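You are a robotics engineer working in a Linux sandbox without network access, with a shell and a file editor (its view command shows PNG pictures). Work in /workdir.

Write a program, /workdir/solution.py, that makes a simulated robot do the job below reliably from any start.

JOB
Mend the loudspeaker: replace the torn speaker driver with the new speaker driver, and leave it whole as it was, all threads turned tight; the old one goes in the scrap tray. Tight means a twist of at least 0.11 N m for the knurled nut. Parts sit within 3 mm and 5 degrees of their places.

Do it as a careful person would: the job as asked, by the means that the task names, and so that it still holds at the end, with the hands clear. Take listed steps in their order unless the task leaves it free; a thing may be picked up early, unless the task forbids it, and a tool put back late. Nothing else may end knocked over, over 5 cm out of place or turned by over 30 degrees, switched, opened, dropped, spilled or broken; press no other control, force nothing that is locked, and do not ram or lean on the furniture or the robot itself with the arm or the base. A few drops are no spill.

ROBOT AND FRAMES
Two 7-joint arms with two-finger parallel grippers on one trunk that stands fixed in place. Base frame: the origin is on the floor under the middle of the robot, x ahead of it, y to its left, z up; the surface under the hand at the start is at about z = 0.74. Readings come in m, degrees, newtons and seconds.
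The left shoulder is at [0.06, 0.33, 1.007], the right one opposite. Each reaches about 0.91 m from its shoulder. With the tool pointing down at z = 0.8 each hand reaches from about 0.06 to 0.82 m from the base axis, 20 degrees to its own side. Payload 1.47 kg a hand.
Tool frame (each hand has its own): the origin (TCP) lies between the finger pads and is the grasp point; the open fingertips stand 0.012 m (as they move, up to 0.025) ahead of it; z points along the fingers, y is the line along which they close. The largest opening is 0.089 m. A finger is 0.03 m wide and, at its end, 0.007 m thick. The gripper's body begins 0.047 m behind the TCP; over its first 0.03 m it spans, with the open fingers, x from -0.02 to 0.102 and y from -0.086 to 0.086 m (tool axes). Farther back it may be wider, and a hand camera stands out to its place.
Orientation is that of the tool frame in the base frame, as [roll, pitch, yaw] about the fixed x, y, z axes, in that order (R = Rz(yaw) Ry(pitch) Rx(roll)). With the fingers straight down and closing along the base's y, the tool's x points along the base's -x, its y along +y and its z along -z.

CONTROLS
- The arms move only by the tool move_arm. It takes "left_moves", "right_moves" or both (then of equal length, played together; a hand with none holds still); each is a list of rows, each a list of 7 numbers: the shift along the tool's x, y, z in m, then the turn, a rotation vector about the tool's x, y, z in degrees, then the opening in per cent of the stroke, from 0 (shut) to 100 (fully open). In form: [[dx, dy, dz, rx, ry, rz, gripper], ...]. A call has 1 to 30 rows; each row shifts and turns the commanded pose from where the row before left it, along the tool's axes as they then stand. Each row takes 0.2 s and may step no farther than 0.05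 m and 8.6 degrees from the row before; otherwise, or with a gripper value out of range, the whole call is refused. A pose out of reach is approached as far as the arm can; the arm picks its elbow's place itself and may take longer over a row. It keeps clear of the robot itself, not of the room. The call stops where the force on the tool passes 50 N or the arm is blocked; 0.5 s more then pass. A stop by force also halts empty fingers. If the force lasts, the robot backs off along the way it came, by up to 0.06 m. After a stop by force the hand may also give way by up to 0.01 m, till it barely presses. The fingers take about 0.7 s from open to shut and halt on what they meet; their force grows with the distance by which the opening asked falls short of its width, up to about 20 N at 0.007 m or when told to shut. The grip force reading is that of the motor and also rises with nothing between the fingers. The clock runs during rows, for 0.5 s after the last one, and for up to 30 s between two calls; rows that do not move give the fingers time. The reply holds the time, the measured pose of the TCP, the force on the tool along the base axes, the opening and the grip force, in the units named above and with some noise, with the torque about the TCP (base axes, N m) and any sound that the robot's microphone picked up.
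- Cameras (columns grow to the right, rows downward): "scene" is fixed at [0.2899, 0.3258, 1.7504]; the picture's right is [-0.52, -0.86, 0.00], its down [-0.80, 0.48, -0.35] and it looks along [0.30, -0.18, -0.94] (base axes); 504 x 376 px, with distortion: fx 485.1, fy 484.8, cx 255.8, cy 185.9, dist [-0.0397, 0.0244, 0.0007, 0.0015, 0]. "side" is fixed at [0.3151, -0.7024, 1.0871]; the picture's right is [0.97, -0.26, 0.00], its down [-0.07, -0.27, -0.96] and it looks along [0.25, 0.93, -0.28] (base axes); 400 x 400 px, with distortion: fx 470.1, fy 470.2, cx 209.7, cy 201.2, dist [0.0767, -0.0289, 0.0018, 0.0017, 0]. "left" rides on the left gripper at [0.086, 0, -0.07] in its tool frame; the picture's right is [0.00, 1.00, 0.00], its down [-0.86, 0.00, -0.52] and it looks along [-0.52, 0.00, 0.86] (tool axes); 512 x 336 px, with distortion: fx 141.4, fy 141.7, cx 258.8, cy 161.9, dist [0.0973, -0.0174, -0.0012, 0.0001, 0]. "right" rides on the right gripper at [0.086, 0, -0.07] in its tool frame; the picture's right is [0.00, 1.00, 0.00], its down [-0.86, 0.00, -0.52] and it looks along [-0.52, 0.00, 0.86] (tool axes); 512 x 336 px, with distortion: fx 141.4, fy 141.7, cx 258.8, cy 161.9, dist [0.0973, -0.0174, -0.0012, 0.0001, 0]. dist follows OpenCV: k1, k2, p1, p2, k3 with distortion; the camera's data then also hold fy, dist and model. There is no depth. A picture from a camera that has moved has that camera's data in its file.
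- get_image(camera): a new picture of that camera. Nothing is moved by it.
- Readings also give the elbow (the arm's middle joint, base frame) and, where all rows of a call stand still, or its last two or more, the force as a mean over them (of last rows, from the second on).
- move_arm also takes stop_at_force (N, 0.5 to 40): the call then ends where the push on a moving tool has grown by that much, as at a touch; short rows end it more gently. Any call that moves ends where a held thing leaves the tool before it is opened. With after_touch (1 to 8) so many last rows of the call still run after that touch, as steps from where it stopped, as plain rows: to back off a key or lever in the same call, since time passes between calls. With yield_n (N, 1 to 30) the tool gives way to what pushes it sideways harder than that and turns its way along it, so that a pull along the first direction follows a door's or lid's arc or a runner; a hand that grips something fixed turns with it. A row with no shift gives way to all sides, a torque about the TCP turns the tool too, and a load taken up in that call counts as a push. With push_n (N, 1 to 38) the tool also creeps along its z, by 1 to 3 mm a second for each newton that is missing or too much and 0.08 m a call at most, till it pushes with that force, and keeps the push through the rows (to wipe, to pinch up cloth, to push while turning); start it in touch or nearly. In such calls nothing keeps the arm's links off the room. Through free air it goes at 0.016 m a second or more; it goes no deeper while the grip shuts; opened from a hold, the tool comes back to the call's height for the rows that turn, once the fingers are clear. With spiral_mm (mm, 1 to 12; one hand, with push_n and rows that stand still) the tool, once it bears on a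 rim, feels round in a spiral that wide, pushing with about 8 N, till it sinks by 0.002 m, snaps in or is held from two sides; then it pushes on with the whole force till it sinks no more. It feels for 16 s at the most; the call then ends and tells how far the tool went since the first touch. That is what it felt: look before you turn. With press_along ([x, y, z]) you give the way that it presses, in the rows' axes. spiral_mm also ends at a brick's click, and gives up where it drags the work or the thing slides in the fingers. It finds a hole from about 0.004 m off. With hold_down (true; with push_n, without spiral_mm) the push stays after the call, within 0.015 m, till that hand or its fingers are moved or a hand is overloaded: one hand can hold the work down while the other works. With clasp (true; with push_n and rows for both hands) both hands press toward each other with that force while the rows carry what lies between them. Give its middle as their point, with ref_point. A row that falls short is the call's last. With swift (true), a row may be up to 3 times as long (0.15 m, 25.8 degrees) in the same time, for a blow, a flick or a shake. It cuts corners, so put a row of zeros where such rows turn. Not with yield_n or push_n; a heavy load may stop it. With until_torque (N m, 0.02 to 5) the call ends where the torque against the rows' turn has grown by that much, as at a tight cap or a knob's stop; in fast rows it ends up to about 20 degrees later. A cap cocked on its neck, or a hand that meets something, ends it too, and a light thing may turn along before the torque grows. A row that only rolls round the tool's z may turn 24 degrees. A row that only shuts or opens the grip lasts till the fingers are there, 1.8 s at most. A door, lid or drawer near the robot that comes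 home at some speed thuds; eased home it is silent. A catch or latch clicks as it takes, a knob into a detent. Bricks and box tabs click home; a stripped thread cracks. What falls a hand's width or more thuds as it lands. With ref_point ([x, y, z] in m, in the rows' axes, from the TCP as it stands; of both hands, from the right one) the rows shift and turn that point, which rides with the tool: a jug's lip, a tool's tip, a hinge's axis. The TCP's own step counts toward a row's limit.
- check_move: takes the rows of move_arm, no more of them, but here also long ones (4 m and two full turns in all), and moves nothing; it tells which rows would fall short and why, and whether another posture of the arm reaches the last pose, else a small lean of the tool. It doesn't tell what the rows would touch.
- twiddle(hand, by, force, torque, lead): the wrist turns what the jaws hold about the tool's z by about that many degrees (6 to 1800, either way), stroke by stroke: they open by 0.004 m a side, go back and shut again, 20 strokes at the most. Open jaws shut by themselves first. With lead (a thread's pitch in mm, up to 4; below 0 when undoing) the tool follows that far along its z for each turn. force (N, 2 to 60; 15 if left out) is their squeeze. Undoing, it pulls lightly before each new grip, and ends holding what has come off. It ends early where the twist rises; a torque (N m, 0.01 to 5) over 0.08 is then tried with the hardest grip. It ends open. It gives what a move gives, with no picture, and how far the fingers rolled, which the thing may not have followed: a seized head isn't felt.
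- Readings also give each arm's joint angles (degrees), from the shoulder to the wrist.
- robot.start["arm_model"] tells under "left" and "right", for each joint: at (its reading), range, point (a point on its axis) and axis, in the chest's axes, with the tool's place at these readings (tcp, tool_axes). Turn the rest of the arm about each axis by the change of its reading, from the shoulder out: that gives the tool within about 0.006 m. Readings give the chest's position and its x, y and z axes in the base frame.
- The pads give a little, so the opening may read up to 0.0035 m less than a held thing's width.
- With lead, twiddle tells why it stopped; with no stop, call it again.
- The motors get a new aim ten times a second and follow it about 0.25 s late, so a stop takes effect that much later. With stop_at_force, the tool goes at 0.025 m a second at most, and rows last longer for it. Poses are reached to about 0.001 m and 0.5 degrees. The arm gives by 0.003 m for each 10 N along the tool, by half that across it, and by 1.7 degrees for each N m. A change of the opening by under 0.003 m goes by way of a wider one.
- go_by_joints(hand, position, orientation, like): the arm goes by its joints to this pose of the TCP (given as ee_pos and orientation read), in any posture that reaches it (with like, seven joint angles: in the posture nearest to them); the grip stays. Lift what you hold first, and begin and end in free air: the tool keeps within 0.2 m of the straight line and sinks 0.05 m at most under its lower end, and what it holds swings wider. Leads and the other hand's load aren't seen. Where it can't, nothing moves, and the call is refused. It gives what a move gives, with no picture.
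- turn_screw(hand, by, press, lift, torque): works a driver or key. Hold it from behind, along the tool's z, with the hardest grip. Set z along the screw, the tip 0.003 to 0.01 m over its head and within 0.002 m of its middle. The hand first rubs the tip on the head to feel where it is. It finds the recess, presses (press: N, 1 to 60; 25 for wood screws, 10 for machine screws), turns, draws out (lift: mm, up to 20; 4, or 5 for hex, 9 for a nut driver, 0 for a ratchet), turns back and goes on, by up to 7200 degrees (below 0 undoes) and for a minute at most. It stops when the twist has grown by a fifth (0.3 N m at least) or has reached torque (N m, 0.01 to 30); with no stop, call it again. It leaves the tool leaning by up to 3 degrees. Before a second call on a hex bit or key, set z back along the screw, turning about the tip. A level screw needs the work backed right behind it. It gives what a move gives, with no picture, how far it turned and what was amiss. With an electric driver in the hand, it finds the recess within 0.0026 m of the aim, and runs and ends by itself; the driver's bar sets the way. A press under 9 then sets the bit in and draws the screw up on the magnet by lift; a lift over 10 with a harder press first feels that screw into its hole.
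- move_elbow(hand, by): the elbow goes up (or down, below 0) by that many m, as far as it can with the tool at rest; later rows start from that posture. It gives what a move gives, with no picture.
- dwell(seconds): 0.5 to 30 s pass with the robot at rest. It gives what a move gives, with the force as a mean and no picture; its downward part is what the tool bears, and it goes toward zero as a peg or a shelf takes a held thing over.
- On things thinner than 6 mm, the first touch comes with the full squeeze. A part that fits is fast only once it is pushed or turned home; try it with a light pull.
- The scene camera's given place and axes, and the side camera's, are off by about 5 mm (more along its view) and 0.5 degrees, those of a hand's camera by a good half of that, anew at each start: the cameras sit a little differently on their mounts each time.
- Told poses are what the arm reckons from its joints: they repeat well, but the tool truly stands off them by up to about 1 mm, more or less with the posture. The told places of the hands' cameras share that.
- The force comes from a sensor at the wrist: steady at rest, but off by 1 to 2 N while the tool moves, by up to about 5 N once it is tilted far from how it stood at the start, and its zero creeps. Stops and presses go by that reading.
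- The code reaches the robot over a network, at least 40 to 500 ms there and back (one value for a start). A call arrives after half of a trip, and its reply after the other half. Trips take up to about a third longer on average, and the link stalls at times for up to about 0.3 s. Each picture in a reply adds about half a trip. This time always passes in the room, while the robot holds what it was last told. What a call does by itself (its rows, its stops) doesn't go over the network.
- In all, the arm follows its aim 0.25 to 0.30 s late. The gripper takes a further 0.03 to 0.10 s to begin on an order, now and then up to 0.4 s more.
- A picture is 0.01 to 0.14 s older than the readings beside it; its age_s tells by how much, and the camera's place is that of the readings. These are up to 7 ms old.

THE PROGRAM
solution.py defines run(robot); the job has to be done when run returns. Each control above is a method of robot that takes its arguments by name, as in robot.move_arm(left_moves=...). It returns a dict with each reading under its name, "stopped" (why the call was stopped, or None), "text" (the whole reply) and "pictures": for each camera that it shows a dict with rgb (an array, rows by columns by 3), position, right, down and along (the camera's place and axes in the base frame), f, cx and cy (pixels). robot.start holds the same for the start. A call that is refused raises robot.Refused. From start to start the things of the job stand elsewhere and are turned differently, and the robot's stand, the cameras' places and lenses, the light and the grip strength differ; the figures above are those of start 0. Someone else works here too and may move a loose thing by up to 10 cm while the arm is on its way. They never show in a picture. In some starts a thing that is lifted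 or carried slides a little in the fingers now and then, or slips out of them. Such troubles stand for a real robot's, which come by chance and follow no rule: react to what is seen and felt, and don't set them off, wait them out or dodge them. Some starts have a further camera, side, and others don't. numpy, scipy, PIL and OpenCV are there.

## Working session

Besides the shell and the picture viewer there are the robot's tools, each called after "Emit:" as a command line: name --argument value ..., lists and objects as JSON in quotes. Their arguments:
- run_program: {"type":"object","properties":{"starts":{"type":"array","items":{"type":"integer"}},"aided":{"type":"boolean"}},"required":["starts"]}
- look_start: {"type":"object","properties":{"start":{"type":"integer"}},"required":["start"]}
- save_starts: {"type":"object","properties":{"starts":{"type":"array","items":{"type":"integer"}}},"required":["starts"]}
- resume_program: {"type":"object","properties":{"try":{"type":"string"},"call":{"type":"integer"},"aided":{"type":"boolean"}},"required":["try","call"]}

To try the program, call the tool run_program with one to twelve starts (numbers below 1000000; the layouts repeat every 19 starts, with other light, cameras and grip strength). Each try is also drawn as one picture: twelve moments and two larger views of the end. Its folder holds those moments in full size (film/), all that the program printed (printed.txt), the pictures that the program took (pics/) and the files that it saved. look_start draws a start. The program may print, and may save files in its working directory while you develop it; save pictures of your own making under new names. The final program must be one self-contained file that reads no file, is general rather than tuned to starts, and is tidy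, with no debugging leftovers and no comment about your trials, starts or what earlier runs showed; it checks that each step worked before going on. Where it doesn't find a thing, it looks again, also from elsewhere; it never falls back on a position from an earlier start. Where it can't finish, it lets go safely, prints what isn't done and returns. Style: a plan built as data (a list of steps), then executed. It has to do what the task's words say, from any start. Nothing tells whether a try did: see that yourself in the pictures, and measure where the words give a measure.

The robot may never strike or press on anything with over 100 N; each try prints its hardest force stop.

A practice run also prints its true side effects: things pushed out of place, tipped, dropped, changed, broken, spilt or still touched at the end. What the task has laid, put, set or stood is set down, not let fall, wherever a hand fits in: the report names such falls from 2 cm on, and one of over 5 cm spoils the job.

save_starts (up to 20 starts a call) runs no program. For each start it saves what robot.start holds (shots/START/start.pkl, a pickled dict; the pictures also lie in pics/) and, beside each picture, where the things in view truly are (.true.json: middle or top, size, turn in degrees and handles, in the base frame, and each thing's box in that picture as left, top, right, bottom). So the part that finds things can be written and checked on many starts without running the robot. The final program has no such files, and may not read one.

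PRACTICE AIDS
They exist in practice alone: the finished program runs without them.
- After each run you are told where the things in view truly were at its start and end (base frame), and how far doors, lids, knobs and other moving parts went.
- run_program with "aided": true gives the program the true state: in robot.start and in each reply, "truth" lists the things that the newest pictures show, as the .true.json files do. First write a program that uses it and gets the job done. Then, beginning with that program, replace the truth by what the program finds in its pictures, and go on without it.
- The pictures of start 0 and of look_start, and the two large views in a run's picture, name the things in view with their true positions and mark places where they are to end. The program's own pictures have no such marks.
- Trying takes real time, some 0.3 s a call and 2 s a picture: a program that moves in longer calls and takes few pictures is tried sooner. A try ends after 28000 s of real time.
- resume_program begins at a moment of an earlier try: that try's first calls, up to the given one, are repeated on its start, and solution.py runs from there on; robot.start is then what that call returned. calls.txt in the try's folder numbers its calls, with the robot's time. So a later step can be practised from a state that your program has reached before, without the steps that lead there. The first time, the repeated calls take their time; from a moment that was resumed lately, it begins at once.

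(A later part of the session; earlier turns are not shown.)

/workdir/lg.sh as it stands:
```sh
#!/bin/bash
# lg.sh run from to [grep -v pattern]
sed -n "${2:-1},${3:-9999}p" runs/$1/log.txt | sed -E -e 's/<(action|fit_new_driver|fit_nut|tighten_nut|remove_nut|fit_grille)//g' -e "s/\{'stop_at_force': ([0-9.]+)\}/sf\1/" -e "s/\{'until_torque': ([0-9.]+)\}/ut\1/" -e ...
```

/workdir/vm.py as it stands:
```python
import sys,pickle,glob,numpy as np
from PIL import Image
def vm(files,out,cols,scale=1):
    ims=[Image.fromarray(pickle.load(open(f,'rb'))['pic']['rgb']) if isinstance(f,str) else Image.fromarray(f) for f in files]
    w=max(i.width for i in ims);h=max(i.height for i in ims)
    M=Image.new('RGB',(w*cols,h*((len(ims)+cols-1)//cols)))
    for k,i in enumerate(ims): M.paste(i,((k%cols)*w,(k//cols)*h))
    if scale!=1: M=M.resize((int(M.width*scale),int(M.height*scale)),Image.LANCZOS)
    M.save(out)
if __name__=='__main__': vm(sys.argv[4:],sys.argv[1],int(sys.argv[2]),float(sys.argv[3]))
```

```bash
cd /workdir; m=$(grep -n '!!!!!' runs/029_start33/log.txt | head -1| cut -d: -f1); n=$(grep -n '===== 7' runs/029_start33/log.txt | head -1| cut -d: -f1); ./lg.sh 029_start33 $n $((m+3)); grep PIC runs/029_start33/log.txt | tail -n +22 | head -20| grep -o "^[0-9]* PIC [0-9]* [a-z]*\|torn:[^ ]*" | paste -s | cut -c1-2000; cat runs/029_start33/printed.txt
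```

```text
===== 7 put the torn driver in the scrap tray after call 261
262 567.3 l fingers<take<hand_over [0.6088,0.1808,0.8796] [-11.5] F [-0.56,0.03,0.07] T 0.0 w 0.076 0.1 
263 568.6 l rise<hover<spot [0.6093,0.1804,0.9098] [-11.6] F [-0.8,-0.1,-0.2] T 0.0 w 0.076 0.1 
264 570.3 l glide<hover<spot [0.5243,0.1645,0.9649] [-11.6] F [-0.7,-0.2,-0.4] T -0.01 w 0.076 0.0 
265 572.2 l travel<hover<spot [0.5248,0.1642,0.9646] [-11.5] F [-0.6,-0.3,-0.2] T 0.0 w 0.076 0.0 
266 573.5 l look<glance<spot [0.5248,0.1642,0.9644] [-11.5] F [-0.63,-0.31,-0.15] T 0.01 w 0.076 0.1 
267 PIC 21 left look<glance<spot
 search torn driver [ 0.5639 0.1567 0.815 -97.5591] 0.49
 refine torn driver [ 0.5644 0.1566 0.8151 -101.6482] tilt 0.0 share 0.95
268 575.9 l glide<hover<take [0.5245,0.1641,0.9646] [-102.4] F [-0.4,-0.2,0.0] T 0.0 w 0.076 0.1 
269 577.4 l glide<hover<take [0.5648,0.1563,0.8898] [-101.6] F [-0.3,0.0,0.0] T 0.0 w 0.076 0.1 
270 578.5 l look<take<hand_over [0.5643,0.1566,0.8898] [-101.6] F [-0.72,-0.29,-0.12] T 0.0 w 0.076 0.1 
271 PIC 22 left look<take<hand_over
 refine torn driver [ 0.5644 0.1567 0.8163 -101.4051] tilt 0.0 share 0.77
272 580.3 l glide<take<hand_over [0.5649,0.1564,0.8731] [-101.6] F [-0.4,-0.6,-0.2] T 0.01 w 0.076 0.1 
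273 583.6 l lower<take<hand_over sf4.0 [0.5642,0.1572,0.8386] [-101.6] F [-0.6,-0.2,-0.2] T 0.0 w 0.076 0.1 
274 585.8 l fingers<take<hand_over [0.5652,0.1571,0.841] [-101.5] F [-0.09,0.4,3.28] T -0.11 w 0.0484 23.1 
275 587.6 l rise<take<hand_over [0.5648,0.1567,0.8521] [-101.6] F [1.3,-0.4,0.1] T 0.1 w 0.0484 22.2 
276 589.0 l rise<carry<set_down [0.5643,0.1568,0.9098] [-101.5] F [-0.8,-0.3,-1.6] T 0.0 w 0.0484 22.5 
277 591.3 l glide<hover<carry [0.4655,-0.0894,0.9105] [-99.9] F [-0.1,0.1,-1.2] T -0.01 w 0.0484 22.8 
278 592.9 l glide<set_down<hand_over [0.4648,-0.0898,0.8295] [-100.0] F [-0.4,-0.2,-1.0] T 0.0 w 0.0484 22.8 
279 596.0 l lower<set_down<hand_over sf2.5 [0.4654,-0.0903,0.7957] [-100.0] F [-1.0,0.0,0.1] T 0.0 w 0.0484 22.5 row 11 TOUCH 
280 597.5 l fingers<let_go<set_down [0.4654,-0.0902,0.7956] [-100.0] F [-0.71,0.01,-0.28] T 0.01 w 0.0684 0.0 
281 598.9 l rise<let_go<set_down [0.4645,-0.0892,0.8454] [-100.0] F [-0.6,0.2,-0.4] T 0.0 w 0.0684 0.0 
282 601.6 l rise<rest<work_with [0.4648,-0.0896,1.03] [-100.1] F [-0.5,0.5,-0.3] T 0.0 w 0.0684 0.1 
283 604.6 l travel<rest<work_with [0.2503,0.55,1.08] [-0.2] F [0.0,-0.2,-0.5] T 0.0 w 0.0687 0.1 
284 607.1 r travel<work_with<spot [0.4202,-0.2499,1.0002] [0.2] F [0.2,0.0,-0.2] T -0.01 w 0.0887 0.1 
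285 609.9 r glide<hover<spot [0.5626,-0.2156,0.9209] [27.1] F [0.3,0.3,0.0] T -0.02 w 0.0887 0.1 
286 611.8 r look<glance<spot [0.5625,-0.2154,0.9198] [27.1] F [0.25,0.31,0.04] T -0.02 w 0.0887 0.1 
287 PIC 23 right look<glance<spot
 search scrap tray [ 0.6013 -0.1882 0.74 -62.6873] 0.99
 refine scrap tray [ 0.5989 -0.1925 0.7343 -62.5366] tilt 0.0 share 0.97
288 613.9 r fingers<take<scrap_torn_driver [0.5626,-0.2154,0.92] [27.1] F [0.33,0.2,0.05] T -0.02 w 0.076 0.1 
289 615.5 r glide<hover<spot [0.5627,-0.2155,0.9199] [-31.5] F [0.2,0.4,-0.3] T -0.02 w 0.076 0.0 
290 617.4 r glide<hover<spot [0.4246,-0.0835,0.9198] [-10.3] F [-0.2,0.3,-0.1] T -0.01 w 0.076 0.0 
291 618.6 r look<glance<spot [0.4251,-0.0833,0.9201] [-10.3] F [0.52,-0.1,0.37] T -0.02 w 0.076 0.0 
292 PIC 24 right look<glance<spot
 search torn driver [ 0.528 0. 0.77 -152. ] 0.45
 refine torn driver [ 0.5284 -0.001 0.7699 -154.1668] tilt 0.0 share 0.12
293 620.8 r rise<rest<survey [0.4252,-0.0828,1.0294] [-9.9] F [0.6,0.6,-0.4] T -0.02 w 0.076 0.1 
294 623.7 r travel<rest<survey [0.2495,-0.5498,1.0805] [-0.4] F [-0.2,0.9,0.1] T -0.02 w 0.076 0.1 
295 627.7 r travel<survey<find [0.5196,-0.2994,1.0601] [-90.0] F [-0.2,0.2,0.1] T -0.02 w 0.076 0.1 
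296 628.8 r look<survey<find [0.5194,-0.2999,1.0603] [-90.0] F [0.3,0.33,0.45] T -0.02 w 0.076 0.0 
297 PIC 25 right look<survey<find
298 633.4 r travel<rest<survey [0.2496,-0.5501,1.0803] [-0.1] F [0.3,0.1,0.3] T 0.0 w 0.076 0.0 
299 638.4 l travel<survey<find [0.5202,0.2,1.0601] [90.0] F [-0.7,0.1,-0.1] T 0.0 w 0.0684 0.1 
300 639.5 l look<survey<find [0.5202,0.1999,1.06] [90.0] F [-0.57,0.26,-0.04] T 0.0 w 0.0684 0.1 
301 PIC 26 left look<survey<find
302 642.9 l travel<survey<find [0.5209,0.5184,1.0607] [89.9] F [-0.3,-0.5,0.0] T 0.0 w 0.0684 0.0 
303 644.9 l look<survey<find [0.5202,0.5208,1.0609] [90.0] F [-0.47,-0.45,0.1] T 0.0 w 0.0684 0.1 
304 PIC 27 left look<survey<find
305 649.0 l travel<rest<survey [0.25,0.5499,1.0802] [0.1] F [-0.6,-0.2,-0.1] T 0.0 w 0.0684 0.1 
306 PIC 28 scene survey<find<spot
 search torn driver [ 0.376 0.176 0.77 20. ] 0.58
 refine torn driver [0.3734 0.18 0.7701 2.6223] tilt 0.0 share 0.31
 search torn driver [ 0.876 0.096 0.77 -124. ] 0.58
 refine torn driver [ 0.8716 0.0895 0.7698 -115.8668] tilt 0.0 share 0.32
 search torn driver [ 0.56 0.28 0.77 -148. ] 0.55
 refine torn driver [ 0.5676 0.2698 0.77 -137.0558] tilt 0.0 share 0.26
 search torn driver [ 0.356 0.284 0.77 -176. ] 0.51
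 refine torn driver [ 0.3662 0.2939 0.7701 -179.6813] tilt 0.0 share 0.19
307 652.9 r travel<survey<find [0.4501,-0.1991,1.06] [90.1] F [0.5,0.4,0.2] T -0.02 w 0.076 0.1 
308 654.0 r look<survey<find [0.4503,-0.1996,1.0601] [90.1] F [0.5,0.21,0.2] T -0.02 w 0.076 0.1 
309 PIC 29 right look<survey<find
310 657.1 r travel<rest<survey [0.2499,-0.5501,1.0801] [0.0] F [0.9,0.6,0.1] T -0.02 w 0.076 0.0 
311 660.1 l travel<survey<find [0.4497,0.0498,1.0602] [-90.1] F [-0.7,0.2,-0.2] T 0.0 w 0.0684 0.0 
312 661.2 l look<survey<find [0.4498,0.0505,1.0605] [-90.0] F [-0.73,-0.19,-0.12] T 0.0 w 0.0684 0.1 
313 PIC 30 left look<survey<find
314 664.7 l travel<survey<find [0.45,0.3791,1.0603] [-90.1] F [-0.2,-0.2,0.3] T 0.0 w 0.0684 0.0 
315 666.6 l look<survey<find [0.4496,0.3803,1.0604] [-90.0] F [-0.41,-0.24,0.38] T -0.01 w 0.0684 0.1 
316 PIC 31 left look<survey<find
317 669.2 l travel<rest<survey [0.2497,0.5499,1.0805] [0.2] F [-0.6,-0.1,-0.2] T 0.0 w 0.0684 0.1 
318 PIC 32 scene survey<find<spot
 search torn driver [ 0.46 -0.092 0.77 -100. ] 0.50
 refine torn driver [ 0.4614 -0.0928 0.7677 -100.2338] tilt 0.0 share 0.74
 search torn driver [ 0.364 0.072 0.77 -148. ] 0.67
 refine torn driver [ 0.3691 0.0726 0.7699 -140.4287] tilt 0.0 share 0.16
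 search torn driver [ 0.368 0.3 0.77 -140. ] 0.52
 refine torn driver [ 0.3679 0.2993 0.7699 -139.0809] tilt 0.0 share 0.14
 search torn driver [ 0.464 -0.092 0.77 80. ] 0.51
 refine torn driver [ 0.4655 -0.09 0.7691 80.4131] tilt 0.0 share 0.96
319 672.9 r travel<work_with<spot [0.42,-0.2496,1.0] [0.2] F [0.7,0.5,0.1] T -0.02 w 0.076 0.0 
320 674.4 r glide<hover<spot [0.4199,-0.2499,0.9999] [-31.1] F [0.4,0.5,0.5] T -0.02 w 0.076 0.0 
321 676.5 r glide<hover<spot [0.4259,-0.083,0.9198] [-9.7] F [0.7,0.1,-0.2] T -0.01 w 0.076 0.0 
322 677.8 r look<glance<spot [0.4258,-0.083,0.9199] [-9.7] F [0.43,0.14,-0.01] T -0.02 w 0.076 0.0 
323 PIC 33 right look<glance<spot
 search torn driver [ 0.5225 0. 0.77 204.4131] 0.45
 refine torn driver [ 0.5231 -0.0013 0.7701 -160.6155] tilt 0.0 share 0.17
324 680.0 r rise<rest<survey [0.4257,-0.0834,1.0299] [-9.8] F [0.7,0.2,0.0] T -0.02 w 0.076 0.1 
325 683.0 r travel<rest<survey [0.2495,-0.55,1.0796] [-0.1] F [0.4,0.3,-0.3] T -0.02 w 0.076 0.0 
326 687.0 r travel<survey<find [0.5195,-0.2995,1.0596] [-90.2] F [0.6,0.2,0.5] T -0.01 w 0.076 0.1 
327 688.1 r look<survey<find [0.5193,-0.3,1.0599] [-90.1] F [0.21,0.4,0.3] T -0.02 w 0.076 0.1 
328 PIC 34 right look<survey<find
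329 692.7 r travel<rest<survey [0.2495,-0.5496,1.0805] [-0.1] F [0.8,0.4,-0.1] T -0.03 w 0.076 0.1 
330 697.0 l travel<survey<find [0.5198,0.2,1.0605] [90.2] F [-0.4,-0.2,-0.4] T -0.01 w 0.0684 0.1 
331 698.1 l look<survey<find [0.5199,0.2,1.0607] [90.2] F [-0.52,0.03,-0.32] T 0.0 w 0.0684 0.1 
332 PIC 35 left look<survey<find
333 701.4 l travel<survey<find [0.5202,0.5194,1.0604] [90.1] F [-0.3,-0.1,-0.3] T 0.0 w 0.0684 0.0 
334 703.4 l look<survey<find [0.5199,0.5202,1.0604] [90.2] F [-0.46,-0.04,-0.11] T 0.0 w 0.0684 0.1 
335 PIC 36 left look<survey<find
336 707.4 l travel<rest<survey [0.2493,0.5501,1.0802] [-0.1] F [-0.5,-0.4,-0.1] T 0.01 w 0.0684 0.0 
337 PIC 37 scene survey<find<spot
 search torn driver [ 0.372 0.168 0.77 -20. ] 0.57
 refine torn driver [ 0.3738 0.178 0.7702 -0.8077] tilt 0.0 share 0.28
 search torn driver [ 0.876 0.096 0.77 56. ] 0.58
 refine torn driver [ 0.8745 0.0897 0.7699 61.1095] tilt 0.0 share 0.28
 search torn driver [ 0.56 0.28 0.77 -148. ] 0.55
 refine torn driver [ 0.5498 0.2729 0.7701 -141.5717] tilt 0.0 share 0.23
 search torn driver [ 0.352 0.296 0.77 16. ] 0.51
 refine torn driver [0.3551 0.2996 0.77 6.7485] tilt 0.0 share 0.13
338 711.5 r travel<survey<find [0.4501,-0.1999,1.0602] [89.9] F [0.6,0.4,0.7] T -0.01 w 0.076 0.0 
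339 712.7 r look<survey<find [0.45,-0.1998,1.0599] [90.0] F [0.51,0.25,0.23] T -0.02 w 0.076 0.0 
340 PIC 38 right look<survey<find
341 715.8 r travel<rest<survey [0.2493,-0.55,1.0802] [-0.2] F [0.1,0.7,0.7] T -0.03 w 0.076 0.1 
342 718.8 l travel<survey<find [0.4498,0.0493,1.0607] [-90.0] F [-0.1,-0.1,0.0] T 0.0 w 0.0684 0.1 
343 720.0 l look<survey<find [0.4499,0.0498,1.0606] [-90.0] F [-0.15,-0.12,-0.36] T 0.0 w 0.0684 0.0 
344 PIC 39 left look<survey<find
345 722.9 l travel<survey<find [0.4494,0.3803,1.0607] [-90.0] F [-0.4,-0.2,-0.1] T 0.0 w 0.0684 0.1 
346 724.1 l look<survey<find [0.4499,0.38,1.0607] [-90.0] F [-0.45,-0.09,0.15] T 0.0 w 0.0684 0.0 
347 PIC 40 left look<survey<find
348 726.9 l travel<rest<survey [0.25,0.55,1.0804] [0.1] F [-0.2,0.4,-0.1] T 0.0 w 0.0684 0.0 
349 PIC 41 scene survey<find<spot
 search torn driver [ 0.46 -0.092 0.77 -100. ] 0.53
 refine torn driver [ 0.4612 -0.0925 0.7673 -100.244 ] tilt 0.0 share 0.78
 search torn driver [ 0.364 0.072 0.77 32. ] 0.67
 refine torn driver [ 0.368 0.0724 0.7699 35.8959] tilt 0.0 share 0.14
 search torn driver [ 0.368 0.316 0.77 -140. ] 0.52
 refine torn driver [ 0.3679 0.3115 0.7699 -140.1096] tilt 0.0 share 0.13
 search torn driver [ 0.352 0.296 0.77 16. ] 0.51
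 refine torn driver [0.355 0.2993 0.77 6.6771] tilt 0.0 share 0.12
350 731.1 r travel<work_with<spot [0.4197,-0.2496,0.9998] [0.0] F [0.2,0.1,0.1] T -0.01 w 0.076 0.1 
351 732.4 r glide<hover<spot [0.4198,-0.2503,1.0002] [-32.1] F [0.1,-0.1,0.2] T -0.03 w 0.076 0.1 
352 734.6 r glide<hover<spot [0.4218,-0.0851,0.92] [-10.3] F [0.3,0.5,-0.1] T -0.02 w 0.076 0.0 
353 735.7 r look<glance<spot [0.4218,-0.0852,0.9199] [-10.4] F [0.14,0.35,0.02] T -0.02 w 0.076 0.0 
354 PIC 42 right look<glance<spot
 search torn driver [ 0.5212 0.0005 0.77 -152.244 ] 0.48
 refine torn driver [ 0.5199 0.0023 0.7697 -150.4642] tilt 0.0 share 0.14
355 738.1 r rise<rest<survey [0.4213,-0.0857,1.0301] [-10.4] F [0.4,0.4,-0.1] T -0.02 w 0.076 0.1 
356 741.0 r travel<rest<survey [0.2496,-0.5499,1.0797] [0.1] F [0.4,0.2,0.3] T -0.02 w 0.076 0.0 
357 745.0 r travel<survey<find [0.5197,-0.3001,1.0601] [-89.9] F [0.2,-0.1,-0.2] T -0.02 w 0.076 0.0 
358 746.1 r look<survey<find [0.5198,-0.3001,1.0604] [-89.9] F [0.44,-0.08,-0.07] T -0.02 w 0.076 0.1 
359 PIC 43 right look<survey<find
360 750.7 r travel<rest<survey [0.25,-0.5496,1.0801] [-0.1] F [0.2,-0.1,0.1] T -0.02 w 0.076 0.0 
361 754.9 l travel<survey<find [0.5198,0.1994,1.0605] [89.7] F [-0.7,0.0,0.9] T 0.0 w 0.0684 0.1 
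362 756.0 l look<survey<find [0.5198,0.1999,1.0605] [89.7] F [-0.77,0.03,0.43] T 0.0 w 0.0684 0.0 
363 PIC 44 left look<survey<find
364 759.3 l travel<survey<find [0.5205,0.5194,1.06] [89.8] F [-0.3,-0.2,-0.2] T 0.0 w 0.0684 0.1 
365 761.3 l look<survey<find [0.5201,0.5201,1.0601] [89.7] F [-0.48,-0.14,-0.3] T 0.0 w 0.0684 0.0 
366 PIC 45 left look<survey<find
367 765.3 l travel<rest<survey [0.2498,0.5503,1.0799] [0.0] F [-0.4,-0.5,0.5] T 0.01 w 0.0684 0.2 
368 PIC 46 scene survey<find<spot
 search torn driver [ 0.376 0.176 0.77 20. ] 0.58
 refine torn driver [0.3729 0.1799 0.7701 2.2112] tilt 0.0 share 0.26
 search torn driver [ 0.876 0.1 0.77 48. ] 0.58
 refine torn driver [ 0.8736 0.0954 0.77 64.6722] tilt 0.0 share 0.26
 search torn driver [ 0.56 0.28 0.77 -148. ] 0.52
 refine torn driver [ 0.5557 0.2718 0.7701 -138.5282] tilt 0.0 share 0.16
 search torn driver [ 0.352 0.296 0.77 16. ] 0.51
 refine torn driver [0.355 0.2992 0.77 7.0902] tilt 0.0 share 0.11
369 769.5 r travel<survey<find [0.4498,-0.1983,1.06] [90.4] F [0.2,0.3,0.3] T 0.0 w 0.076 0.1 
370 770.7 r look<survey<find [0.4501,-0.2,1.0601] [90.1] F [0.26,0.22,-0.08] T -0.03 w 0.076 0.0 
371 PIC 47 right look<survey<find
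372 774.0 r travel<rest<survey [0.2495,-0.5502,1.0802] [-0.2] F [0.8,0.7,0.3] T -0.02 w 0.076 0.1 
373 777.0 l travel<survey<find [0.4497,0.0495,1.0607] [-90.1] F [-0.5,-0.2,0.2] T -0.01 w 0.0684 0.0 
374 778.1 l look<survey<find [0.4498,0.0503,1.0609] [-90.0] F [-0.39,-0.24,0.21] T 0.0 w 0.0684 0.0 
375 PIC 48 left look<survey<find
376 781.5 l travel<survey<find [0.4501,0.3788,1.0603] [-90.0] F [-0.6,-0.3,0.0] T 0.0 w 0.0684 0.0 
377 783.4 l look<survey<find [0.4499,0.3797,1.0603] [-90.0] F [-0.55,-0.29,0.07] T 0.0 w 0.0684 0.1 
378 PIC 49 left look<survey<find
379 786.2 l travel<rest<survey [0.2493,0.5498,1.0803] [0.0] F [-0.8,0.1,-0.5] T 0.0 w 0.0684 0.1 
380 PIC 50 scene survey<find<spot
 search torn driver [ 0.464 -0.092 0.77 -100. ] 0.46
 refine torn driver [ 0.4616 -0.0928 0.7681 -100.2501] tilt 0.0 share 0.72
 search torn driver [ 0.364 0.072 0.77 -148. ] 0.68
 refine torn driver [ 0.3694 0.0689 0.7699 -136.8558] tilt 0.0 share 0.17
 search torn driver [ 0.368 0.3 0.77 -140. ] 0.54
 refine torn driver [ 0.3686 0.2964 0.77 -135.7625] tilt 0.0 share 0.15
 search torn driver [ 0.352 0.296 0.77 16. ] 0.51
 refine torn driver [0.3556 0.2995 0.77 7.0127] tilt 0.0 share 0.13
381 790.1 r travel<work_with<spot [0.4205,-0.2497,1.0] [0.0] F [0.6,0.0,-0.2] T -0.02 w 0.076 0.0 
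382 791.5 r glide<hover<spot [0.4205,-0.2502,1.0] [-31.7] F [0.3,0.1,0.1] T -0.02 w 0.076 0.1 
383 793.5 r glide<hover<spot [0.422,-0.0851,0.9201] [-10.3] F [0.7,0.5,-0.1] T 0.0 w 0.076 0.0 
384 794.6 r look<glance<spot [0.4218,-0.0856,0.9197] [-10.3] F [0.6,0.18,0.08] T -0.02 w 0.076 0.0 
385 PIC 51 right look<glance<spot
 search torn driver [ 0.5216 0.0002 0.77 -152.2501] 0.49
 refine torn driver [ 0.52 0.0016 0.77 -150.6213] tilt 0.0 share 0.12
386 796.8 r rise<rest<survey [0.4215,-0.0861,1.0297] [-10.3] F [0.3,0.4,0.4] T -0.02 w 0.076 0.0 
387 799.9 r travel<rest<survey [0.2495,-0.55,1.0805] [-0.2] F [0.3,0.8,0.2] T -0.02 w 0.076 0.0 
388 803.8 r travel<survey<find [0.5203,-0.2992,1.0599] [-90.1] F [0.7,0.6,0.1] T -0.01 w 0.076 0.0 
389 804.9 r look<survey<find [0.5201,-0.2996,1.06] [-90.0] F [0.73,0.25,0.12] T -0.02 w 0.076 0.1 
390 PIC 52 right look<survey<find
391 809.5 r travel<rest<survey [0.2497,-0.5499,1.0802] [-0.1] F [0.6,0.9,0.5] T -0.02 w 0.076 0.2 
392 813.7 l travel<survey<find [0.5199,0.1995,1.0603] [89.9] F [-0.5,-0.1,-0.3] T 0.0 w 0.0684 0.0 
393 814.9 l look<survey<find [0.5198,0.2,1.0603] [89.9] F [-0.22,-0.11,-0.16] T 0.0 w 0.0684 0.0 
394 PIC 53 left look<survey<find
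395 818.1 l travel<survey<find [0.5202,0.5189,1.0605] [90.0] F [-0.6,-0.1,-0.7] T -0.01 w 0.0684 0.2 
396 820.0 l look<survey<find [0.5199,0.52,1.0605] [90.0] F [-0.49,-0.03,-0.24] T 0.0 w 0.0684 0.0 
397 PIC 54 left look<survey<find
398 824.2 l travel<rest<survey [0.2494,0.5496,1.0802] [0.1] F [-0.9,-0.1,-0.3] T 0.0 w 0.0684 0.1 
399 PIC 55 scene survey<find<spot
 search torn driver [ 0.376 0.172 0.77 20. ] 0.58
 refine torn driver [0.3731 0.1791 0.7701 2.6315] tilt 0.0 share 0.22
 search torn driver [ 0.876 0.1 0.77 48. ] 0.57
 refine torn driver [ 0.8735 0.0948 0.77 64.1071] tilt 0.0 share 0.27
 search torn driver [ 0.564 0.284 0.77 24. ] 0.54
 refine torn driver [ 0.5736 0.2728 0.7701 24.2708] tilt 0.0 share 0.27
 search torn driver [ 0.352 0.296 0.77 -164. ] 0.51
 refine torn driver [ 0.3555 0.2999 0.77 -173.4223] tilt 0.0 share 0.14
400 828.9 r travel<survey<find [0.4504,-0.2008,1.0602] [90.1] F [0.3,0.5,0.2] T -0.02 w 0.076 0.2 
401 830.9 r look<survey<find [0.4498,-0.1997,1.0601] [90.1] F [0.33,0.39,0.26] T -0.02 w 0.076 0.0 
402 PIC 56 right look<survey<find
403 834.0 r travel<rest<survey [0.249,-0.5501,1.0801] [-0.2] F [0.3,0.4,0.8] T -0.02 w 0.076 0.2 
404 837.0 l travel<survey<find [0.4499,0.0495,1.0604] [-90.2] F [-0.7,-0.6,-0.2] T -0.01 w 0.0684 0.1 
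405 838.1 l look<survey<find [0.4501,0.0503,1.0604] [-90.1] F [-0.7,-0.19,-0.25] T 0.0 w 0.0684 0.0 
406 PIC 57 left look<survey<find
407 840.9 l travel<survey<find [0.4498,0.3809,1.0607] [-90.0] F [-0.9,0.2,0.0] T 0.0 w 0.0684 0.1 
408 842.0 l look<survey<find [0.45,0.3803,1.0608] [-90.1] F [-0.61,0.32,-0.32] T 0.0 w 0.0684 0.2 
409 PIC 58 left look<survey<find
410 844.8 l travel<rest<survey [0.2498,0.5504,1.0801] [0.0] F [-0.9,0.0,0.1] T 0.0 w 0.0684 0.0 
411 PIC 59 scene survey<find<spot
 search torn driver [ 0.46 -0.092 0.77 -100. ] 0.50
 refine torn driver [ 0.4613 -0.0927 0.7679 -100.2148] tilt 0.0 share 0.72
 search torn driver [ 0.364 0.072 0.77 -148. ] 0.67
 refine torn driver [ 0.369 0.0723 0.7699 -141.1005] tilt 0.0 share 0.14
 search torn driver [ 0.368 0.324 0.77 -140. ] 0.53
 refine torn driver [ 0.3723 0.3257 0.7699 -137.1275] tilt 0.0 share 0.07
 search torn driver [ 0.352 0.296 0.77 16. ] 0.51
 refine torn driver [0.355 0.2994 0.77 6.6831] tilt 0.0 share 0.12
412 848.8 r travel<work_with<spot [0.4195,-0.2498,1.0002] [0.0] F [0.4,0.4,0.2] T -0.02 w 0.076 0.0 
413 850.1 r glide<hover<spot [0.4196,-0.2503,1.0002] [-31.9] F [0.3,0.7,0.8] T -0.01 w 0.076 0.0 
414 852.2 r glide<hover<spot [0.4212,-0.0856,0.9197] [-10.2] F [-0.1,0.6,0.3] T -0.02 w 0.076 0.1 
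415 853.3 r look<glance<spot [0.4215,-0.0857,0.9202] [-10.2] F [0.38,0.58,0.36] T -0.02 w 0.076 0.0 
416 PIC 60 right look<glance<spot
 search torn driver [ 0.5213 0.0003 0.77 -152.2148] 0.49
 refine torn driver [ 0.5208 0.0019 0.7698 -150.3956] tilt 0.0 share 0.14
417 855.6 r rise<rest<survey [0.4219,-0.0857,1.0298] [-10.2] F [0.3,0.7,-0.3] T -0.01 w 0.076 0.2 
418 858.5 r travel<rest<survey [0.2495,-0.5502,1.0801] [0.0] F [0.1,0.6,0.2] T -0.02 w 0.076 0.1 
419 862.5 r travel<survey<find [0.5202,-0.2997,1.0599] [-89.9] F [0.3,0.3,0.3] T -0.01 w 0.076 0.1 
420 863.6 r look<survey<find [0.5202,-0.3003,1.06] [-89.9] F [0.33,0.51,0.15] T -0.02 w 0.076 0.0 
421 PIC 61 right look<survey<find
422 868.3 r travel<rest<survey [0.2497,-0.5496,1.0802] [0.0] F [0.4,0.5,0.7] T -0.02 w 0.076 0.1 
423 872.5 l travel<survey<find [0.5202,0.1996,1.0607] [89.8] F [-0.9,-0.5,0.0] T 0.0 w 0.0684 0.1 
424 873.7 l look<survey<find [0.5203,0.2002,1.0607] [89.8] F [-0.69,-0.48,-0.46] T 0.0 w 0.0684 0.0 
425 PIC 62 left look<survey<find
426 877.0 l travel<survey<find [0.5206,0.5187,1.0603] [89.8] F [-0.6,-0.1,0.3] T 0.0 w 0.0684 0.1 
427 878.9 l look<survey<find [0.52,0.5199,1.0604] [89.8] F [-0.65,-0.24,0.2] T 0.0 w 0.0684 0.0 
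428 PIC 63 left look<survey<find
429 883.0 l travel<rest<survey [0.2495,0.5502,1.0802] [-0.1] F [-0.9,-0.1,0.0] T 0.0 w 0.0684 0.0 
430 PIC 64 scene survey<find<spot
 search torn driver [0.372 0.18 0.77 0. ] 0.58
 refine torn driver [0.3718 0.1792 0.77 0.6831] tilt 0.0 share 0.20
 search torn driver [ 0.876 0.092 0.77 -124. ] 0.57
 refine torn driver [ 0.8697 0.0864 0.7699 -115.6827] tilt 0.0 share 0.24
 search torn driver [ 0.56 0.28 0.77 -148. ] 0.53
 refine torn driver [ 0.5665 0.2687 0.7701 -136.225 ] tilt 0.0 share 0.24
 search torn driver [ 0.352 0.296 0.77 -164. ] 0.50
 refine torn driver [ 0.3551 0.2998 0.77 -173.4827] tilt 0.0 share 0.13
431 887.9 r travel<survey<find [0.4498,-0.2014,1.0599] [90.0] F [0.4,0.5,0.6] T -0.02 w 0.076 0.0 
432 889.9 r look<survey<find [0.4504,-0.1998,1.0599] [90.0] F [0.42,0.44,0.54] T -0.02 w 0.076 0.1 
433 PIC 65 right look<survey<find
434 893.2 r travel<rest<survey [0.2494,-0.5499,1.0802] [0.0] F [0.4,0.7,0.2] T -0.01 w 0.076 0.2 
435 896.1 l travel<survey<find [0.4497,0.0494,1.0605] [-90.2] F [-0.9,-0.7,-0.2] T 0.0 w 0.0684 0.1 
436 897.3 l look<survey<find [0.4498,0.0499,1.0605] [-90.1] F [-0.68,-0.53,-0.23] T -0.01 w 0.0684 0.0 
437 PIC 66 left look<survey<find
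438 900.7 l travel<survey<find [0.4503,0.3789,1.0604] [-90.1] F [-0.8,-0.3,0.2] T 0.0 w 0.0684 0.0 
439 902.7 l look<survey<find [0.4499,0.3801,1.0606] [-90.1] F [-0.76,-0.35,0.29] T 0.0 w 0.0684 0.0 
440 PIC 67 left look<survey<find
441 905.5 l travel<rest<survey [0.2495,0.5502,1.0799] [-0.1] F [-0.5,-0.4,0.2] T 0.0 w 0.0684 0.1 
442 PIC 68 scene survey<find<spot
 search torn driver [ 0.46 -0.092 0.77 80. ] 0.47
 refine torn driver [ 0.4615 -0.0929 0.7681 79.7418] tilt 0.0 share 0.68
 search torn driver [ 0.364 0.072 0.77 32. ] 0.66
 refine torn driver [ 0.3678 0.0721 0.7699 36.4776] tilt 0.0 share 0.16
 search torn driver [ 0.368 0.3 0.77 -140. ] 0.53
 refine torn driver [ 0.3673 0.2996 0.7701 -139.8469] tilt 0.0 share 0.16
 search torn driver [ 0.352 0.296 0.77 16. ] 0.51
 refine torn driver [0.3555 0.3002 0.77 6.4129] tilt 0.0 share 0.15
!!!!! Setback('the torn driver is not where it was seen')
443 908.0 l look<dev_pics [0.2498,0.55,1.08] [-0.1] F [-0.62,-0.55,0.03] T 0.0 w 0.0684 0.1 
444 PIC 69 left look<dev_pics
445 PIC 70 scene dev_pics<carry_out
271 PIC 22 left	torn:[([0.564,0.157,0.806],-101.0,0)]	287 PIC 23 right	torn:[([0.465,-0.09,0.762],-100.0,0)]	292 PIC 24 right	torn:[([0.465,-0.09,0.762],-100.0,0)]	297 PIC 25 right	torn:[([0.465,-0.09,0.762],-100.0,0)]	301 PIC 26 left	torn:[([0.465,-0.09,0.762],-100.0,0)]	304 PIC 27 left	torn:[([0.465,-0.09,0.762],-100.0,0)]	306 PIC 28 scene	torn:[([0.465,-0.09,0.762],-100.0,0)]	309 PIC 29 right	torn:[([0.465,-0.09,0.762],-100.0,0)]	313 PIC 30 left	torn:[([0.465,-0.09,0.762],-100.0,0)]	316 PIC 31 left	torn:[([0.465,-0.09,0.762],-100.0,0)]	318 PIC 32 scene	torn:[([0.465,-0.09,0.762],-100.0,0)]	323 PIC 33 right	torn:[([0.465,-0.09,0.762],-100.0,0)]	328 PIC 34 right	torn:[([0.465,-0.09,0.762],-100.0,0)]	332 PIC 35 left	torn:[([0.465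,-0.09,0.762],-100.0,0)]	335 PIC 36 left	torn:[([0.465,-0.09,0.762],-100.0,0)]	337 PIC 37 scene	torn:[([0.465,-0.09,0.762],-100.0,0)]	340 PIC 38 right	torn:[([0.465,-0.09,0.762],-100.0,0)]	344 PIC 39 left	torn:[([0.465,-0.09,0.762],-100.0,0)]	347 PIC 40 left	torn:[([0.465,-0.09,0.762],-100.0,0)]	349 PIC 41 scene	torn:[([0.465,-0.09,0.762],-100.0,0)]
Setback while trying to put the torn driver in the scrap tray: the torn driver is not where it was seen.
Setback while trying to put the torn driver in the scrap tray: the torn driver is not where it was seen.
Setback while trying to put the torn driver in the scrap tray: the torn driver is not where it was seen.
Setback while trying to put the torn driver in the scrap tray: the torn driver is not where it was seen.
Not done: put the torn driver in the scrap tray; put the new driver in; put nut 1 on; screw nut 1 down; put nut 2 on; screw nut 2 down; put nut 3 on; screw nut 3 down; put nut 4 on; screw nut 4 down; turn nut 1 tight; turn nut 2 tight; turn nut 3 tight; turn nut 4 tight; put the grille back; take the hands away
```

```bash
cd /workdir; grep -n '!!!!!\|=====' runs/029_start31/log.txt | head -30; cat runs/029_start31/printed.txt; grep -c "left the tool" runs/029_start*/log.txt
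```

```text
1:===== 0 find the loudspeaker, the new driver and the scrap tray after call 0
74:===== 1 take the grille off after call 45
98:===== 2 measure the open cabinet after call 65
129:===== 3 take nut 1 off after call 93
171:===== 4 take nut 2 off after call 133
213:===== 5 take nut 3 off after call 173
255:===== 6 take nut 4 off after call 213
297:===== 7 put the torn driver in the scrap tray after call 253
363:===== 8 put the new driver in after call 306
410:===== 9 put nut 1 on after call 341
432:===== 10 screw nut 1 down after call 360
459:===== 11 put nut 2 on after call 385
521:!!!!! Setback('the nut does not take the thread')
541:===== 11 put nut 2 on after call 456
548:!!!!! Setback('the nut is not where it was put')
560:===== 11 put nut 2 on after call 468
567:!!!!! Setback('the nut is not where it was put')
579:===== 11 put nut 2 on after call 480
586:!!!!! Setback('the nut is not where it was put')
Setback while trying to put nut 2 on: the nut does not take the thread.
Setback while trying to put nut 2 on: the nut is not where it was put.
Setback while trying to put nut 2 on: the nut is not where it was put.
Setback while trying to put nut 2 on: the nut is not where it was put.
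Not done: put nut 2 on; screw nut 2 down; put nut 3 on; screw nut 3 down; put nut 4 on; screw nut 4 down; turn nut 1 tight; turn nut 2 tight; turn nut 3 tight; turn nut 4 tight; put the grille back; take the hands away
runs/029_start19/log.txt:0
runs/029_start20/log.txt:0
runs/029_start21/log.txt:0
runs/029_start22/log.txt:0
runs/029_start23/log.txt:0
runs/029_start25/log.txt:0
runs/029_start26/log.txt:1
runs/029_start28/log.txt:0
runs/029_start30/log.txt:1
runs/029_start31/log.txt:0
runs/029_start32/log.txt:0
runs/029_start33/log.txt:0
```

```bash
cd /workdir; ./lg.sh 029_start31 459 540 'load<'; grep PIC runs/029_start31/log.txt | sed -n '33,42p' | grep -o "^[0-9]* PIC [0-9]* [a-z]*\|nut:[^ ]*\|cabinet:[^ ]*" | paste -s | sed 's/\t\([0-9]* PIC\)/\n\1/g'; cat vt.py
```

```text
===== 11 put nut 2 on after call 385
386 728.4 l fingers [0.5813,0.0556,0.8814] [-147.9] F [0.14,0.61,0.22] T 0.0 w 0.0264 0.0 
387 729.4 l rise<hover<over_cabinet [0.5815,0.0558,0.8865] [-147.9] F [0.0,0.5,0.1] T -0.01 w 0.0264 0.0 
388 731.6 l glide<hover<over_cabinet [0.5818,0.0555,0.8866] [-18.8] F [-0.2,0.7,0.2] T 0.0 w 0.0264 0.0 
389 733.0 l glide<hover<over_cabinet [0.5432,0.1596,0.8863] [-10.7] F [-0.1,0.8,0.1] T -0.01 w 0.0264 0.1 
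390 734.5 l travel<hover<over_cabinet [0.5439,0.1593,0.8867] [-10.7] F [-0.1,0.8,0.2] T -0.01 w 0.0264 0.0 
391 735.6 l look<over_cabinet [0.5437,0.1593,0.8863] [-10.7] F [-0.13,0.47,0.13] T -0.01 w 0.0264 0.0 
392 PIC 36 left look<over_cabinet
 refine cabinet [ 0.5762 0.1184 0.815 -100.5796] tilt 0.0 share 0.93
 find_bore [0.5426 0.1582 0.832 ] 0.47 off [-0.3239 0.0958]
393 737.0 l glide [0.5426,0.1581,0.8662] [-10.7] F [0.1,0.2,-0.1] T 0.0 w 0.0264 0.0 
394 739.3 l lower sf3.0 [0.5426,0.1582,0.8479] [-10.7] F [0.2,0.1,-0.1] T 0.0 w 0.0264 0.1 
395 740.7 l fingers [0.5425,0.1581,0.848] [-10.7] F [0.06,0.38,0.28] T 0.0 w 0.0136 27.8 
396 742.3 l rise [0.5426,0.158,0.8682] [-10.7] F [0.1,0.2,0.1] T -0.01 w 0.0136 28.0 
397 744.1 l glide [0.5701,0.1827,0.868] [-10.7] F [-0.1,0.5,0.1] T 0.0 w 0.0136 28.3 
398 746.2 l lower sf2.0 [0.571,0.1825,0.8589] [-10.7] F [-0.1,0.5,0.3] T 0.0 w 0.0136 28.2 row 7 TOUCH 
399 749.0 l fit_nut<carry_out {'push_n': 3} [0.5709,0.1836,0.8527] [-10.7] F [-0.64,1.13,1.83] T 0.0 w 0.0128 28.0 row 3 it sank and bears again,or is held from two sides ['the left tool wen
400 750.1 l fit_nut<carry_out [0.5712,0.1837,0.8526] [-10.7] F [-0.6,1.5,1.7] T 0.0 w 0.0128 27.9 
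401 752.3 l turn_nut [0.5713,0.183,0.8521] [-160.0] F [0.4,0.4,0.0] T 0.0 w 0.0128 28.7 
403 754.7 l nut_is_caught [0.5712,0.1831,0.8543] [-159.8] F [-0.1,0.3,-0.5] T -0.01 w 0.0128 28.2 
405 758.0 l rise [0.5711,0.1834,0.8686] [-159.8] F [-0.1,0.6,0.1] T -0.01 w 0.0128 28.4 
406 759.0 l look [0.571,0.1833,0.8683] [-159.8] F [-0.18,0.88,-0.09] T 0.0 w 0.0128 27.2 
407 PIC 37 left look
 refine cabinet [ 0.5733 0.1184 0.815 -100.6765] tilt 0.0 share 0.10
408 761.7 l glide [0.5716,0.1837,0.8681] [-10.6] F [-0.1,0.2,-0.4] T 0.0 w 0.0128 28.1 
409 762.7 l glide [0.5707,0.1822,0.8681] [-10.6] F [-0.2,0.0,-0.5] T 0.0 w 0.0128 28.1 
410 765.3 l lower sf2.0 [0.571,0.1822,0.8548] [-10.6] F [0.1,0.6,-0.2] T 0.0 w 0.0128 28.4 row 8 TOUCH 
411 766.3 l fit_nut<carry_out [0.5713,0.1822,0.8547] [-10.6] F [0.0,0.9,0.9] T -0.01 w 0.0128 27.9 
412 768.7 l turn_nut [0.571,0.1822,0.8537] [-159.8] F [-0.1,0.5,0.1] T -0.01 w 0.0128 27.9 
414 771.1 l nut_is_caught [0.5713,0.1821,0.8568] [-160.2] F [-0.3,0.1,-0.2] T -0.01 w 0.0128 28.1 
416 774.2 l rise [0.5712,0.1813,0.8686] [-160.3] F [0.1,0.7,-0.4] T -0.01 w 0.0128 28.2 
417 775.2 l look [0.571,0.1814,0.8682] [-160.2] F [-0.04,0.62,-0.33] T -0.01 w 0.0128 28.0 
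418 PIC 38 left look
 refine cabinet [ 0.5742 0.117 0.815 -101.4271] tilt 0.0 share 0.10
419 777.9 l glide [0.5711,0.1829,0.8685] [-10.7] F [-0.2,0.2,0.0] T 0.0 w 0.0128 28.1 
420 778.9 l glide [0.5712,0.1826,0.8683] [-10.8] F [-0.26,0.33,-0.12] T 0.0 w 0.0128 27.6 
421 781.5 l lower sf2.0 [0.5709,0.1823,0.8553] [-10.9] F [-0.3,0.4,-0.3] T 0.0 w 0.0128 27.3 row 8 TOUCH 
422 782.5 l fit_nut<carry_out [0.5712,0.1823,0.8545] [-10.8] F [-0.4,1.0,0.5] T 0.0 w 0.0128 28.1 
423 784.7 l turn_nut [0.5714,0.1816,0.8542] [-159.8] F [-0.3,0.7,-0.1] T -0.01 w 0.0128 27.9 
425 787.2 l nut_is_caught [0.5709,0.1824,0.8564] [-159.9] F [0.0,0.9,-0.5] T 0.0 w 0.0128 27.6 
427 790.2 l rise [0.5713,0.1815,0.8675] [-159.9] F [-0.3,0.3,0.1] T 0.0 w 0.0128 27.5 
428 791.3 l look [0.5712,0.1816,0.8672] [-159.9] F [-0.07,0.26,-0.07] T -0.01 w 0.0128 27.8 
429 PIC 39 left look
 refine cabinet [ 0.574 0.1171 0.815 -101.4499] tilt 0.0 share 0.10
430 794.0 l glide [0.5711,0.1828,0.8677] [-10.7] F [0.1,0.4,-0.4] T -0.01 w 0.0128 28.0 
431 795.0 l glide [0.5712,0.1825,0.8678] [-10.4] F [0.2,0.03,-0.04] T 0.0 w 0.0128 27.6 
432 797.5 l lower sf2.0 [0.571,0.1822,0.8544] [-10.4] F [-0.3,0.9,0.3] T 0.0 w 0.0128 28.1 row 8 TOUCH 
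433 798.7 l fit_nut<carry_out [0.5713,0.1823,0.8545] [-10.4] F [0.0,1.4,1.3] T -0.01 w 0.0128 27.5 
434 800.9 l turn_nut [0.5704,0.1817,0.8538] [-159.9] F [0.1,0.6,0.0] T 0.0 w 0.0128 27.6 
436 803.5 l nut_is_caught [0.5712,0.1818,0.8567] [-159.7] F [-0.1,0.5,-0.1] T 0.0 w 0.0128 28.3 
438 806.7 l rise [0.5712,0.1821,0.8687] [-159.7] F [0.0,0.2,-0.1] T -0.01 w 0.0128 28.2 
439 807.7 l look [0.5711,0.182,0.8685] [-159.7] F [-0.02,0.34,-0.16] T -0.01 w 0.0128 27.6 
440 PIC 40 left look
 refine cabinet [ 0.5737 0.1185 0.815 -101.2202] tilt 0.0 share 0.10
!!!!! Setback('the nut does not take the thread')
441 809.2 l look<dev_pics [0.5712,0.182,0.8685] [-159.7] F [0.14,0.34,-0.02] T -0.01 w 0.0128 27.5 
442 PIC 41 left look<dev_pics
443 PIC 42 scene dev_pics<carry_out

445 812.4 l nut_is_caught<empty_hands<recover [0.5712,0.1821,0.8707] [-159.7] F [0.2,0.2,-0.2] T -0.01 w 0.0128 27.8 
447 816.4 l glide<park_nut<empty_hands [0.5712,0.1825,0.871] [-6.9] F [0.0,0.4,0.2] T -0.01 w 0.0128 27.6 
448 818.1 l glide<park_nut<empty_hands [0.5429,0.1575,0.868] [-10.3] F [0.1,0.7,0.2] T -0.01 w 0.0128 27.8 
449 820.8 l lower<park_nut<empty_hands sf1.5 [0.5435,0.1575,0.8537] [-10.3] F [-0.3,0.6,1.1] T 0.0 w 0.0128 27.7 row 10 TOUCH 
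450 822.0 l fingers<release_nut<park_nut [0.5436,0.1574,0.8537] [-10.3] F [0.24,0.46,0.65] T 0.0 w 0.022 0.1 
451 823.1 l rise<release_nut<park_nut [0.5431,0.1573,0.8818] [-10.3] F [-0.3,0.4,-0.2] T -0.01 w 0.022 0.2 
452 824.1 l rise<empty_hands<recover [0.543,0.158,0.9103] [-10.3] F [0.2,0.4,0.2] T 0.0 w 0.022 0.1 
453 825.3 l glide<hover<spot [0.5364,0.1254,0.9657] [-10.4] F [0.3,0.6,-0.2] T 0.0 w 0.022 0.0 
454 826.5 l travel<hover<spot [0.5367,0.1256,0.9658] [-10.3] F [0.1,0.0,0.1] T -0.01 w 0.022 0.1 
455 827.5 l look<glance<spot [0.5366,0.1256,0.9658] [-10.4] F [0.17,0.19,0.13] T -0.01 w 0.022 0.1 
456 PIC 43 left look<glance<spot
 search cabinet [ 0.5642 0.1124 0.815 -112.5796] 0.87
 refine cabinet [ 0.5622 0.1144 0.8145 -111.7723] tilt 0.0 share 0.98
341 PIC 33 left	cabinet:[([0.57,0.088,0.783],-101.0,0)]	nut:[([0.542,0.158,0.823],-89.0,0),([0.62,0.144,0.823],-91.0,0),([0.531,0.094,0.823],-81.0,0),([0.61,0.08,0.823],-81.0,0)]
346 PIC 34 left	cabinet:[([0.57,0.088,0.783],-101.0,0)]	nut:[([0.542,0.158,0.823],-89.0,0),([0.62,0.144,0.823],-91.0,0),([0.531,0.094,0.823],-81.0,0),([0.61,0.08,0.823],-81.0,0)]
367 PIC 35 left	cabinet:[([0.57,0.088,0.783],-101.0,0)]	nut:[([0.542,0.158,0.823],-89.0,0),([0.62,0.144,0.823],-91.0,0),([0.531,0.094,0.823],-81.0,0),([0.581,0.055,0.83],120.0,0)]
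392 PIC 36 left	cabinet:[([0.57,0.088,0.783],-101.0,0)]	nut:[([0.542,0.158,0.823],-89.0,0),([0.62,0.144,0.823],-91.0,0),([0.532,0.094,0.823],-81.0,0),([0.581,0.055,0.826],-80.0,0)]
407 PIC 37 left	cabinet:[([0.55,0.084,0.783],-112.0,0)]	nut:[([0.575,0.185,0.845],123.0,55),([0.498,0.145,0.748],-141.0,0),([0.428,0.133,0.746],-49.0,90),([0.554,0.05,0.826],-80.0,0)]
418 PIC 38 left	cabinet:[([0.55,0.084,0.783],-112.0,0)]	nut:[([0.575,0.183,0.845],123.0,55),([0.498,0.145,0.748],-141.0,0),([0.428,0.133,0.746],-49.0,90),([0.554,0.05,0.826],-80.0,0)]
429 PIC 39 left	cabinet:[([0.55,0.084,0.783],-112.0,0)]	nut:[([0.575,0.183,0.844],123.0,55),([0.498,0.145,0.748],-141.0,0),([0.428,0.133,0.746],-49.0,90),([0.554,0.05,0.826],-80.0,0)]
440 PIC 40 left	cabinet:[([0.55,0.084,0.783],-112.0,0)]	nut:[([0.575,0.183,0.845],123.0,55),([0.498,0.145,0.748],-141.0,0),([0.428,0.133,0.746],-49.0,90),([0.554,0.05,0.826],-80.0,0)]
442 PIC 41 left	cabinet:[([0.55,0.084,0.783],-112.0,0)]	nut:[([0.575,0.183,0.846],123.0,55),([0.498,0.145,0.748],-141.0,0),([0.428,0.133,0.746],-49.0,90),([0.554,0.05,0.826],-80.0,0)]
443 PIC 42 scene	cabinet:[([0.55,0.084,0.783],-112.0,0)]	nut:[([0.575,0.183,0.845],123.0,55),([0.498,0.145,0.748],-141.0,0),([0.428,0.133,0.746],-49.0,90),([0.554,0.05,0.826],-80.0,0)]
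import pickle,glob,numpy as np,sys,time,cv2,os
exec(''.join(open(f).read() for f in sorted(glob.glob('/workdir/parts/[1-2]_*.py'))))
np.set_printoptions(precision=2,suppress=True,linewidth=200)
from vm import vm
def rd(s): return f'runs/{"014" if s<10 else "015"}_start{s}'
def ld(f,mount=None):
    d=pickle.load(open(f,'rb')); v=View(dict(d['pic'],position=np.array(d['pic']['position'])-d.get('datum',0)),d.get('mount') if mount is None else mount,d['pose'],d['width'] or 0); v.truth=d['truth']; v.raw=d['pic']['rgb']; v.tool=d['pose']; v.d=d; return v
def vs(s,ks,mount=None): return [ld(glob.glob(f'{rd(s) if isinstance(s,int) else s}/v{k:03d}*.pkl')[0],mount) for k in ks]
def err(p,t,sym=360,dz=None):
    return np.array([1000*(p[0]-t['centre'][0]),1000*(p[1]-t['centre'][1]),(p[3]-t['yaw']+sym/2)%sym-sym/2])
def draw(v,thing,place,span=2,k=2):
    im=cv2.resize(v.raw,None,fx=k,fy=k,interpolation=cv2.INTER_CUBIC); m=cv2.resize(v.clear,None,fx=k,fy=k)<0.5; im[m]=im[m]//2+np.array([0,60,0],np.uint8)
    for e in thing.edges:
        l,a,f,w,_=trace(v,e,place[:3],about_z(place[3]),span); p=v.project(from_place(place,l))
        for q,g,ww,n in zip(p,f,w,a):
            ok=ww>0 and abs((q-g)@n)<0.8
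            x,y=((q+.5)*k).astype(int); im[y:y+1,x:x+1]=(0,255,0) if ok else (255,0,0)
    return im
def resid(v,e,place,span=2):
    "per point: metric outward offset, outward slope of the ray (per height), facing, normal, weight"
    o,A=place[:3],about_z(place[3]); l,a,f,w,_=trace(v,e,o,A,span)
    idx=[np.argmin(np.abs(e.points-q[:2]).sum(1)) for q in l]; n=e.normals[idx] if len(l) else np.zeros((0,2))
    p=v.project(l@A.T+o); p2=v.project((l+0.001*np.c_[n,0*n[:,0]])@A.T+o)
    d=np.sum((f-p)*a,1)/np.sum((p2-p)*a,1)
    cam=(v.position-o)@A; r=l-cam; sl=np.sum(r[:,:2]*n,1)/-r[:,2]
    return np.c_[d,sl,n,w,l[:,:2],np.abs(np.sum((p2-p)*a,1))]
def report(name,R,groups):
    for gname,m in groups(R).items():
        for side,mm in(('face',R[:,1]<0),('away',R[:,1]>=0)):
            r=R[m&mm&(R[:,4]>0.3)]
            if len(r)<30: continue
            A=np.c_[np.ones(len(r)),r[:,1]]; w=r[:,7].copy()
            for _ in range(5):
                c=np.linalg.lstsq(A*w[:,None],r[:,0]*w,rcond=None)[0]; e=(r[:,0]-A@c)*r[:,7]; w=r[:,7]/np.sqrt(1+(e/0.3)**2)
            print(f'{name} {gname} {side} n={len(r)} offset {c[0]:.2f} height {c[1]:.2f} slope range {r[:,1].min():.1f} {r[:,1].max():.1f} mean {np.median(r[:,0]):.2f} sd px {np.median(np.abs(e))*1.5:.2f}')
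G=lambda R:{'x+':R[:,2]>.8,'x-':R[:,2]<-.8,'y':np.abs(R[:,3])>.8}
```

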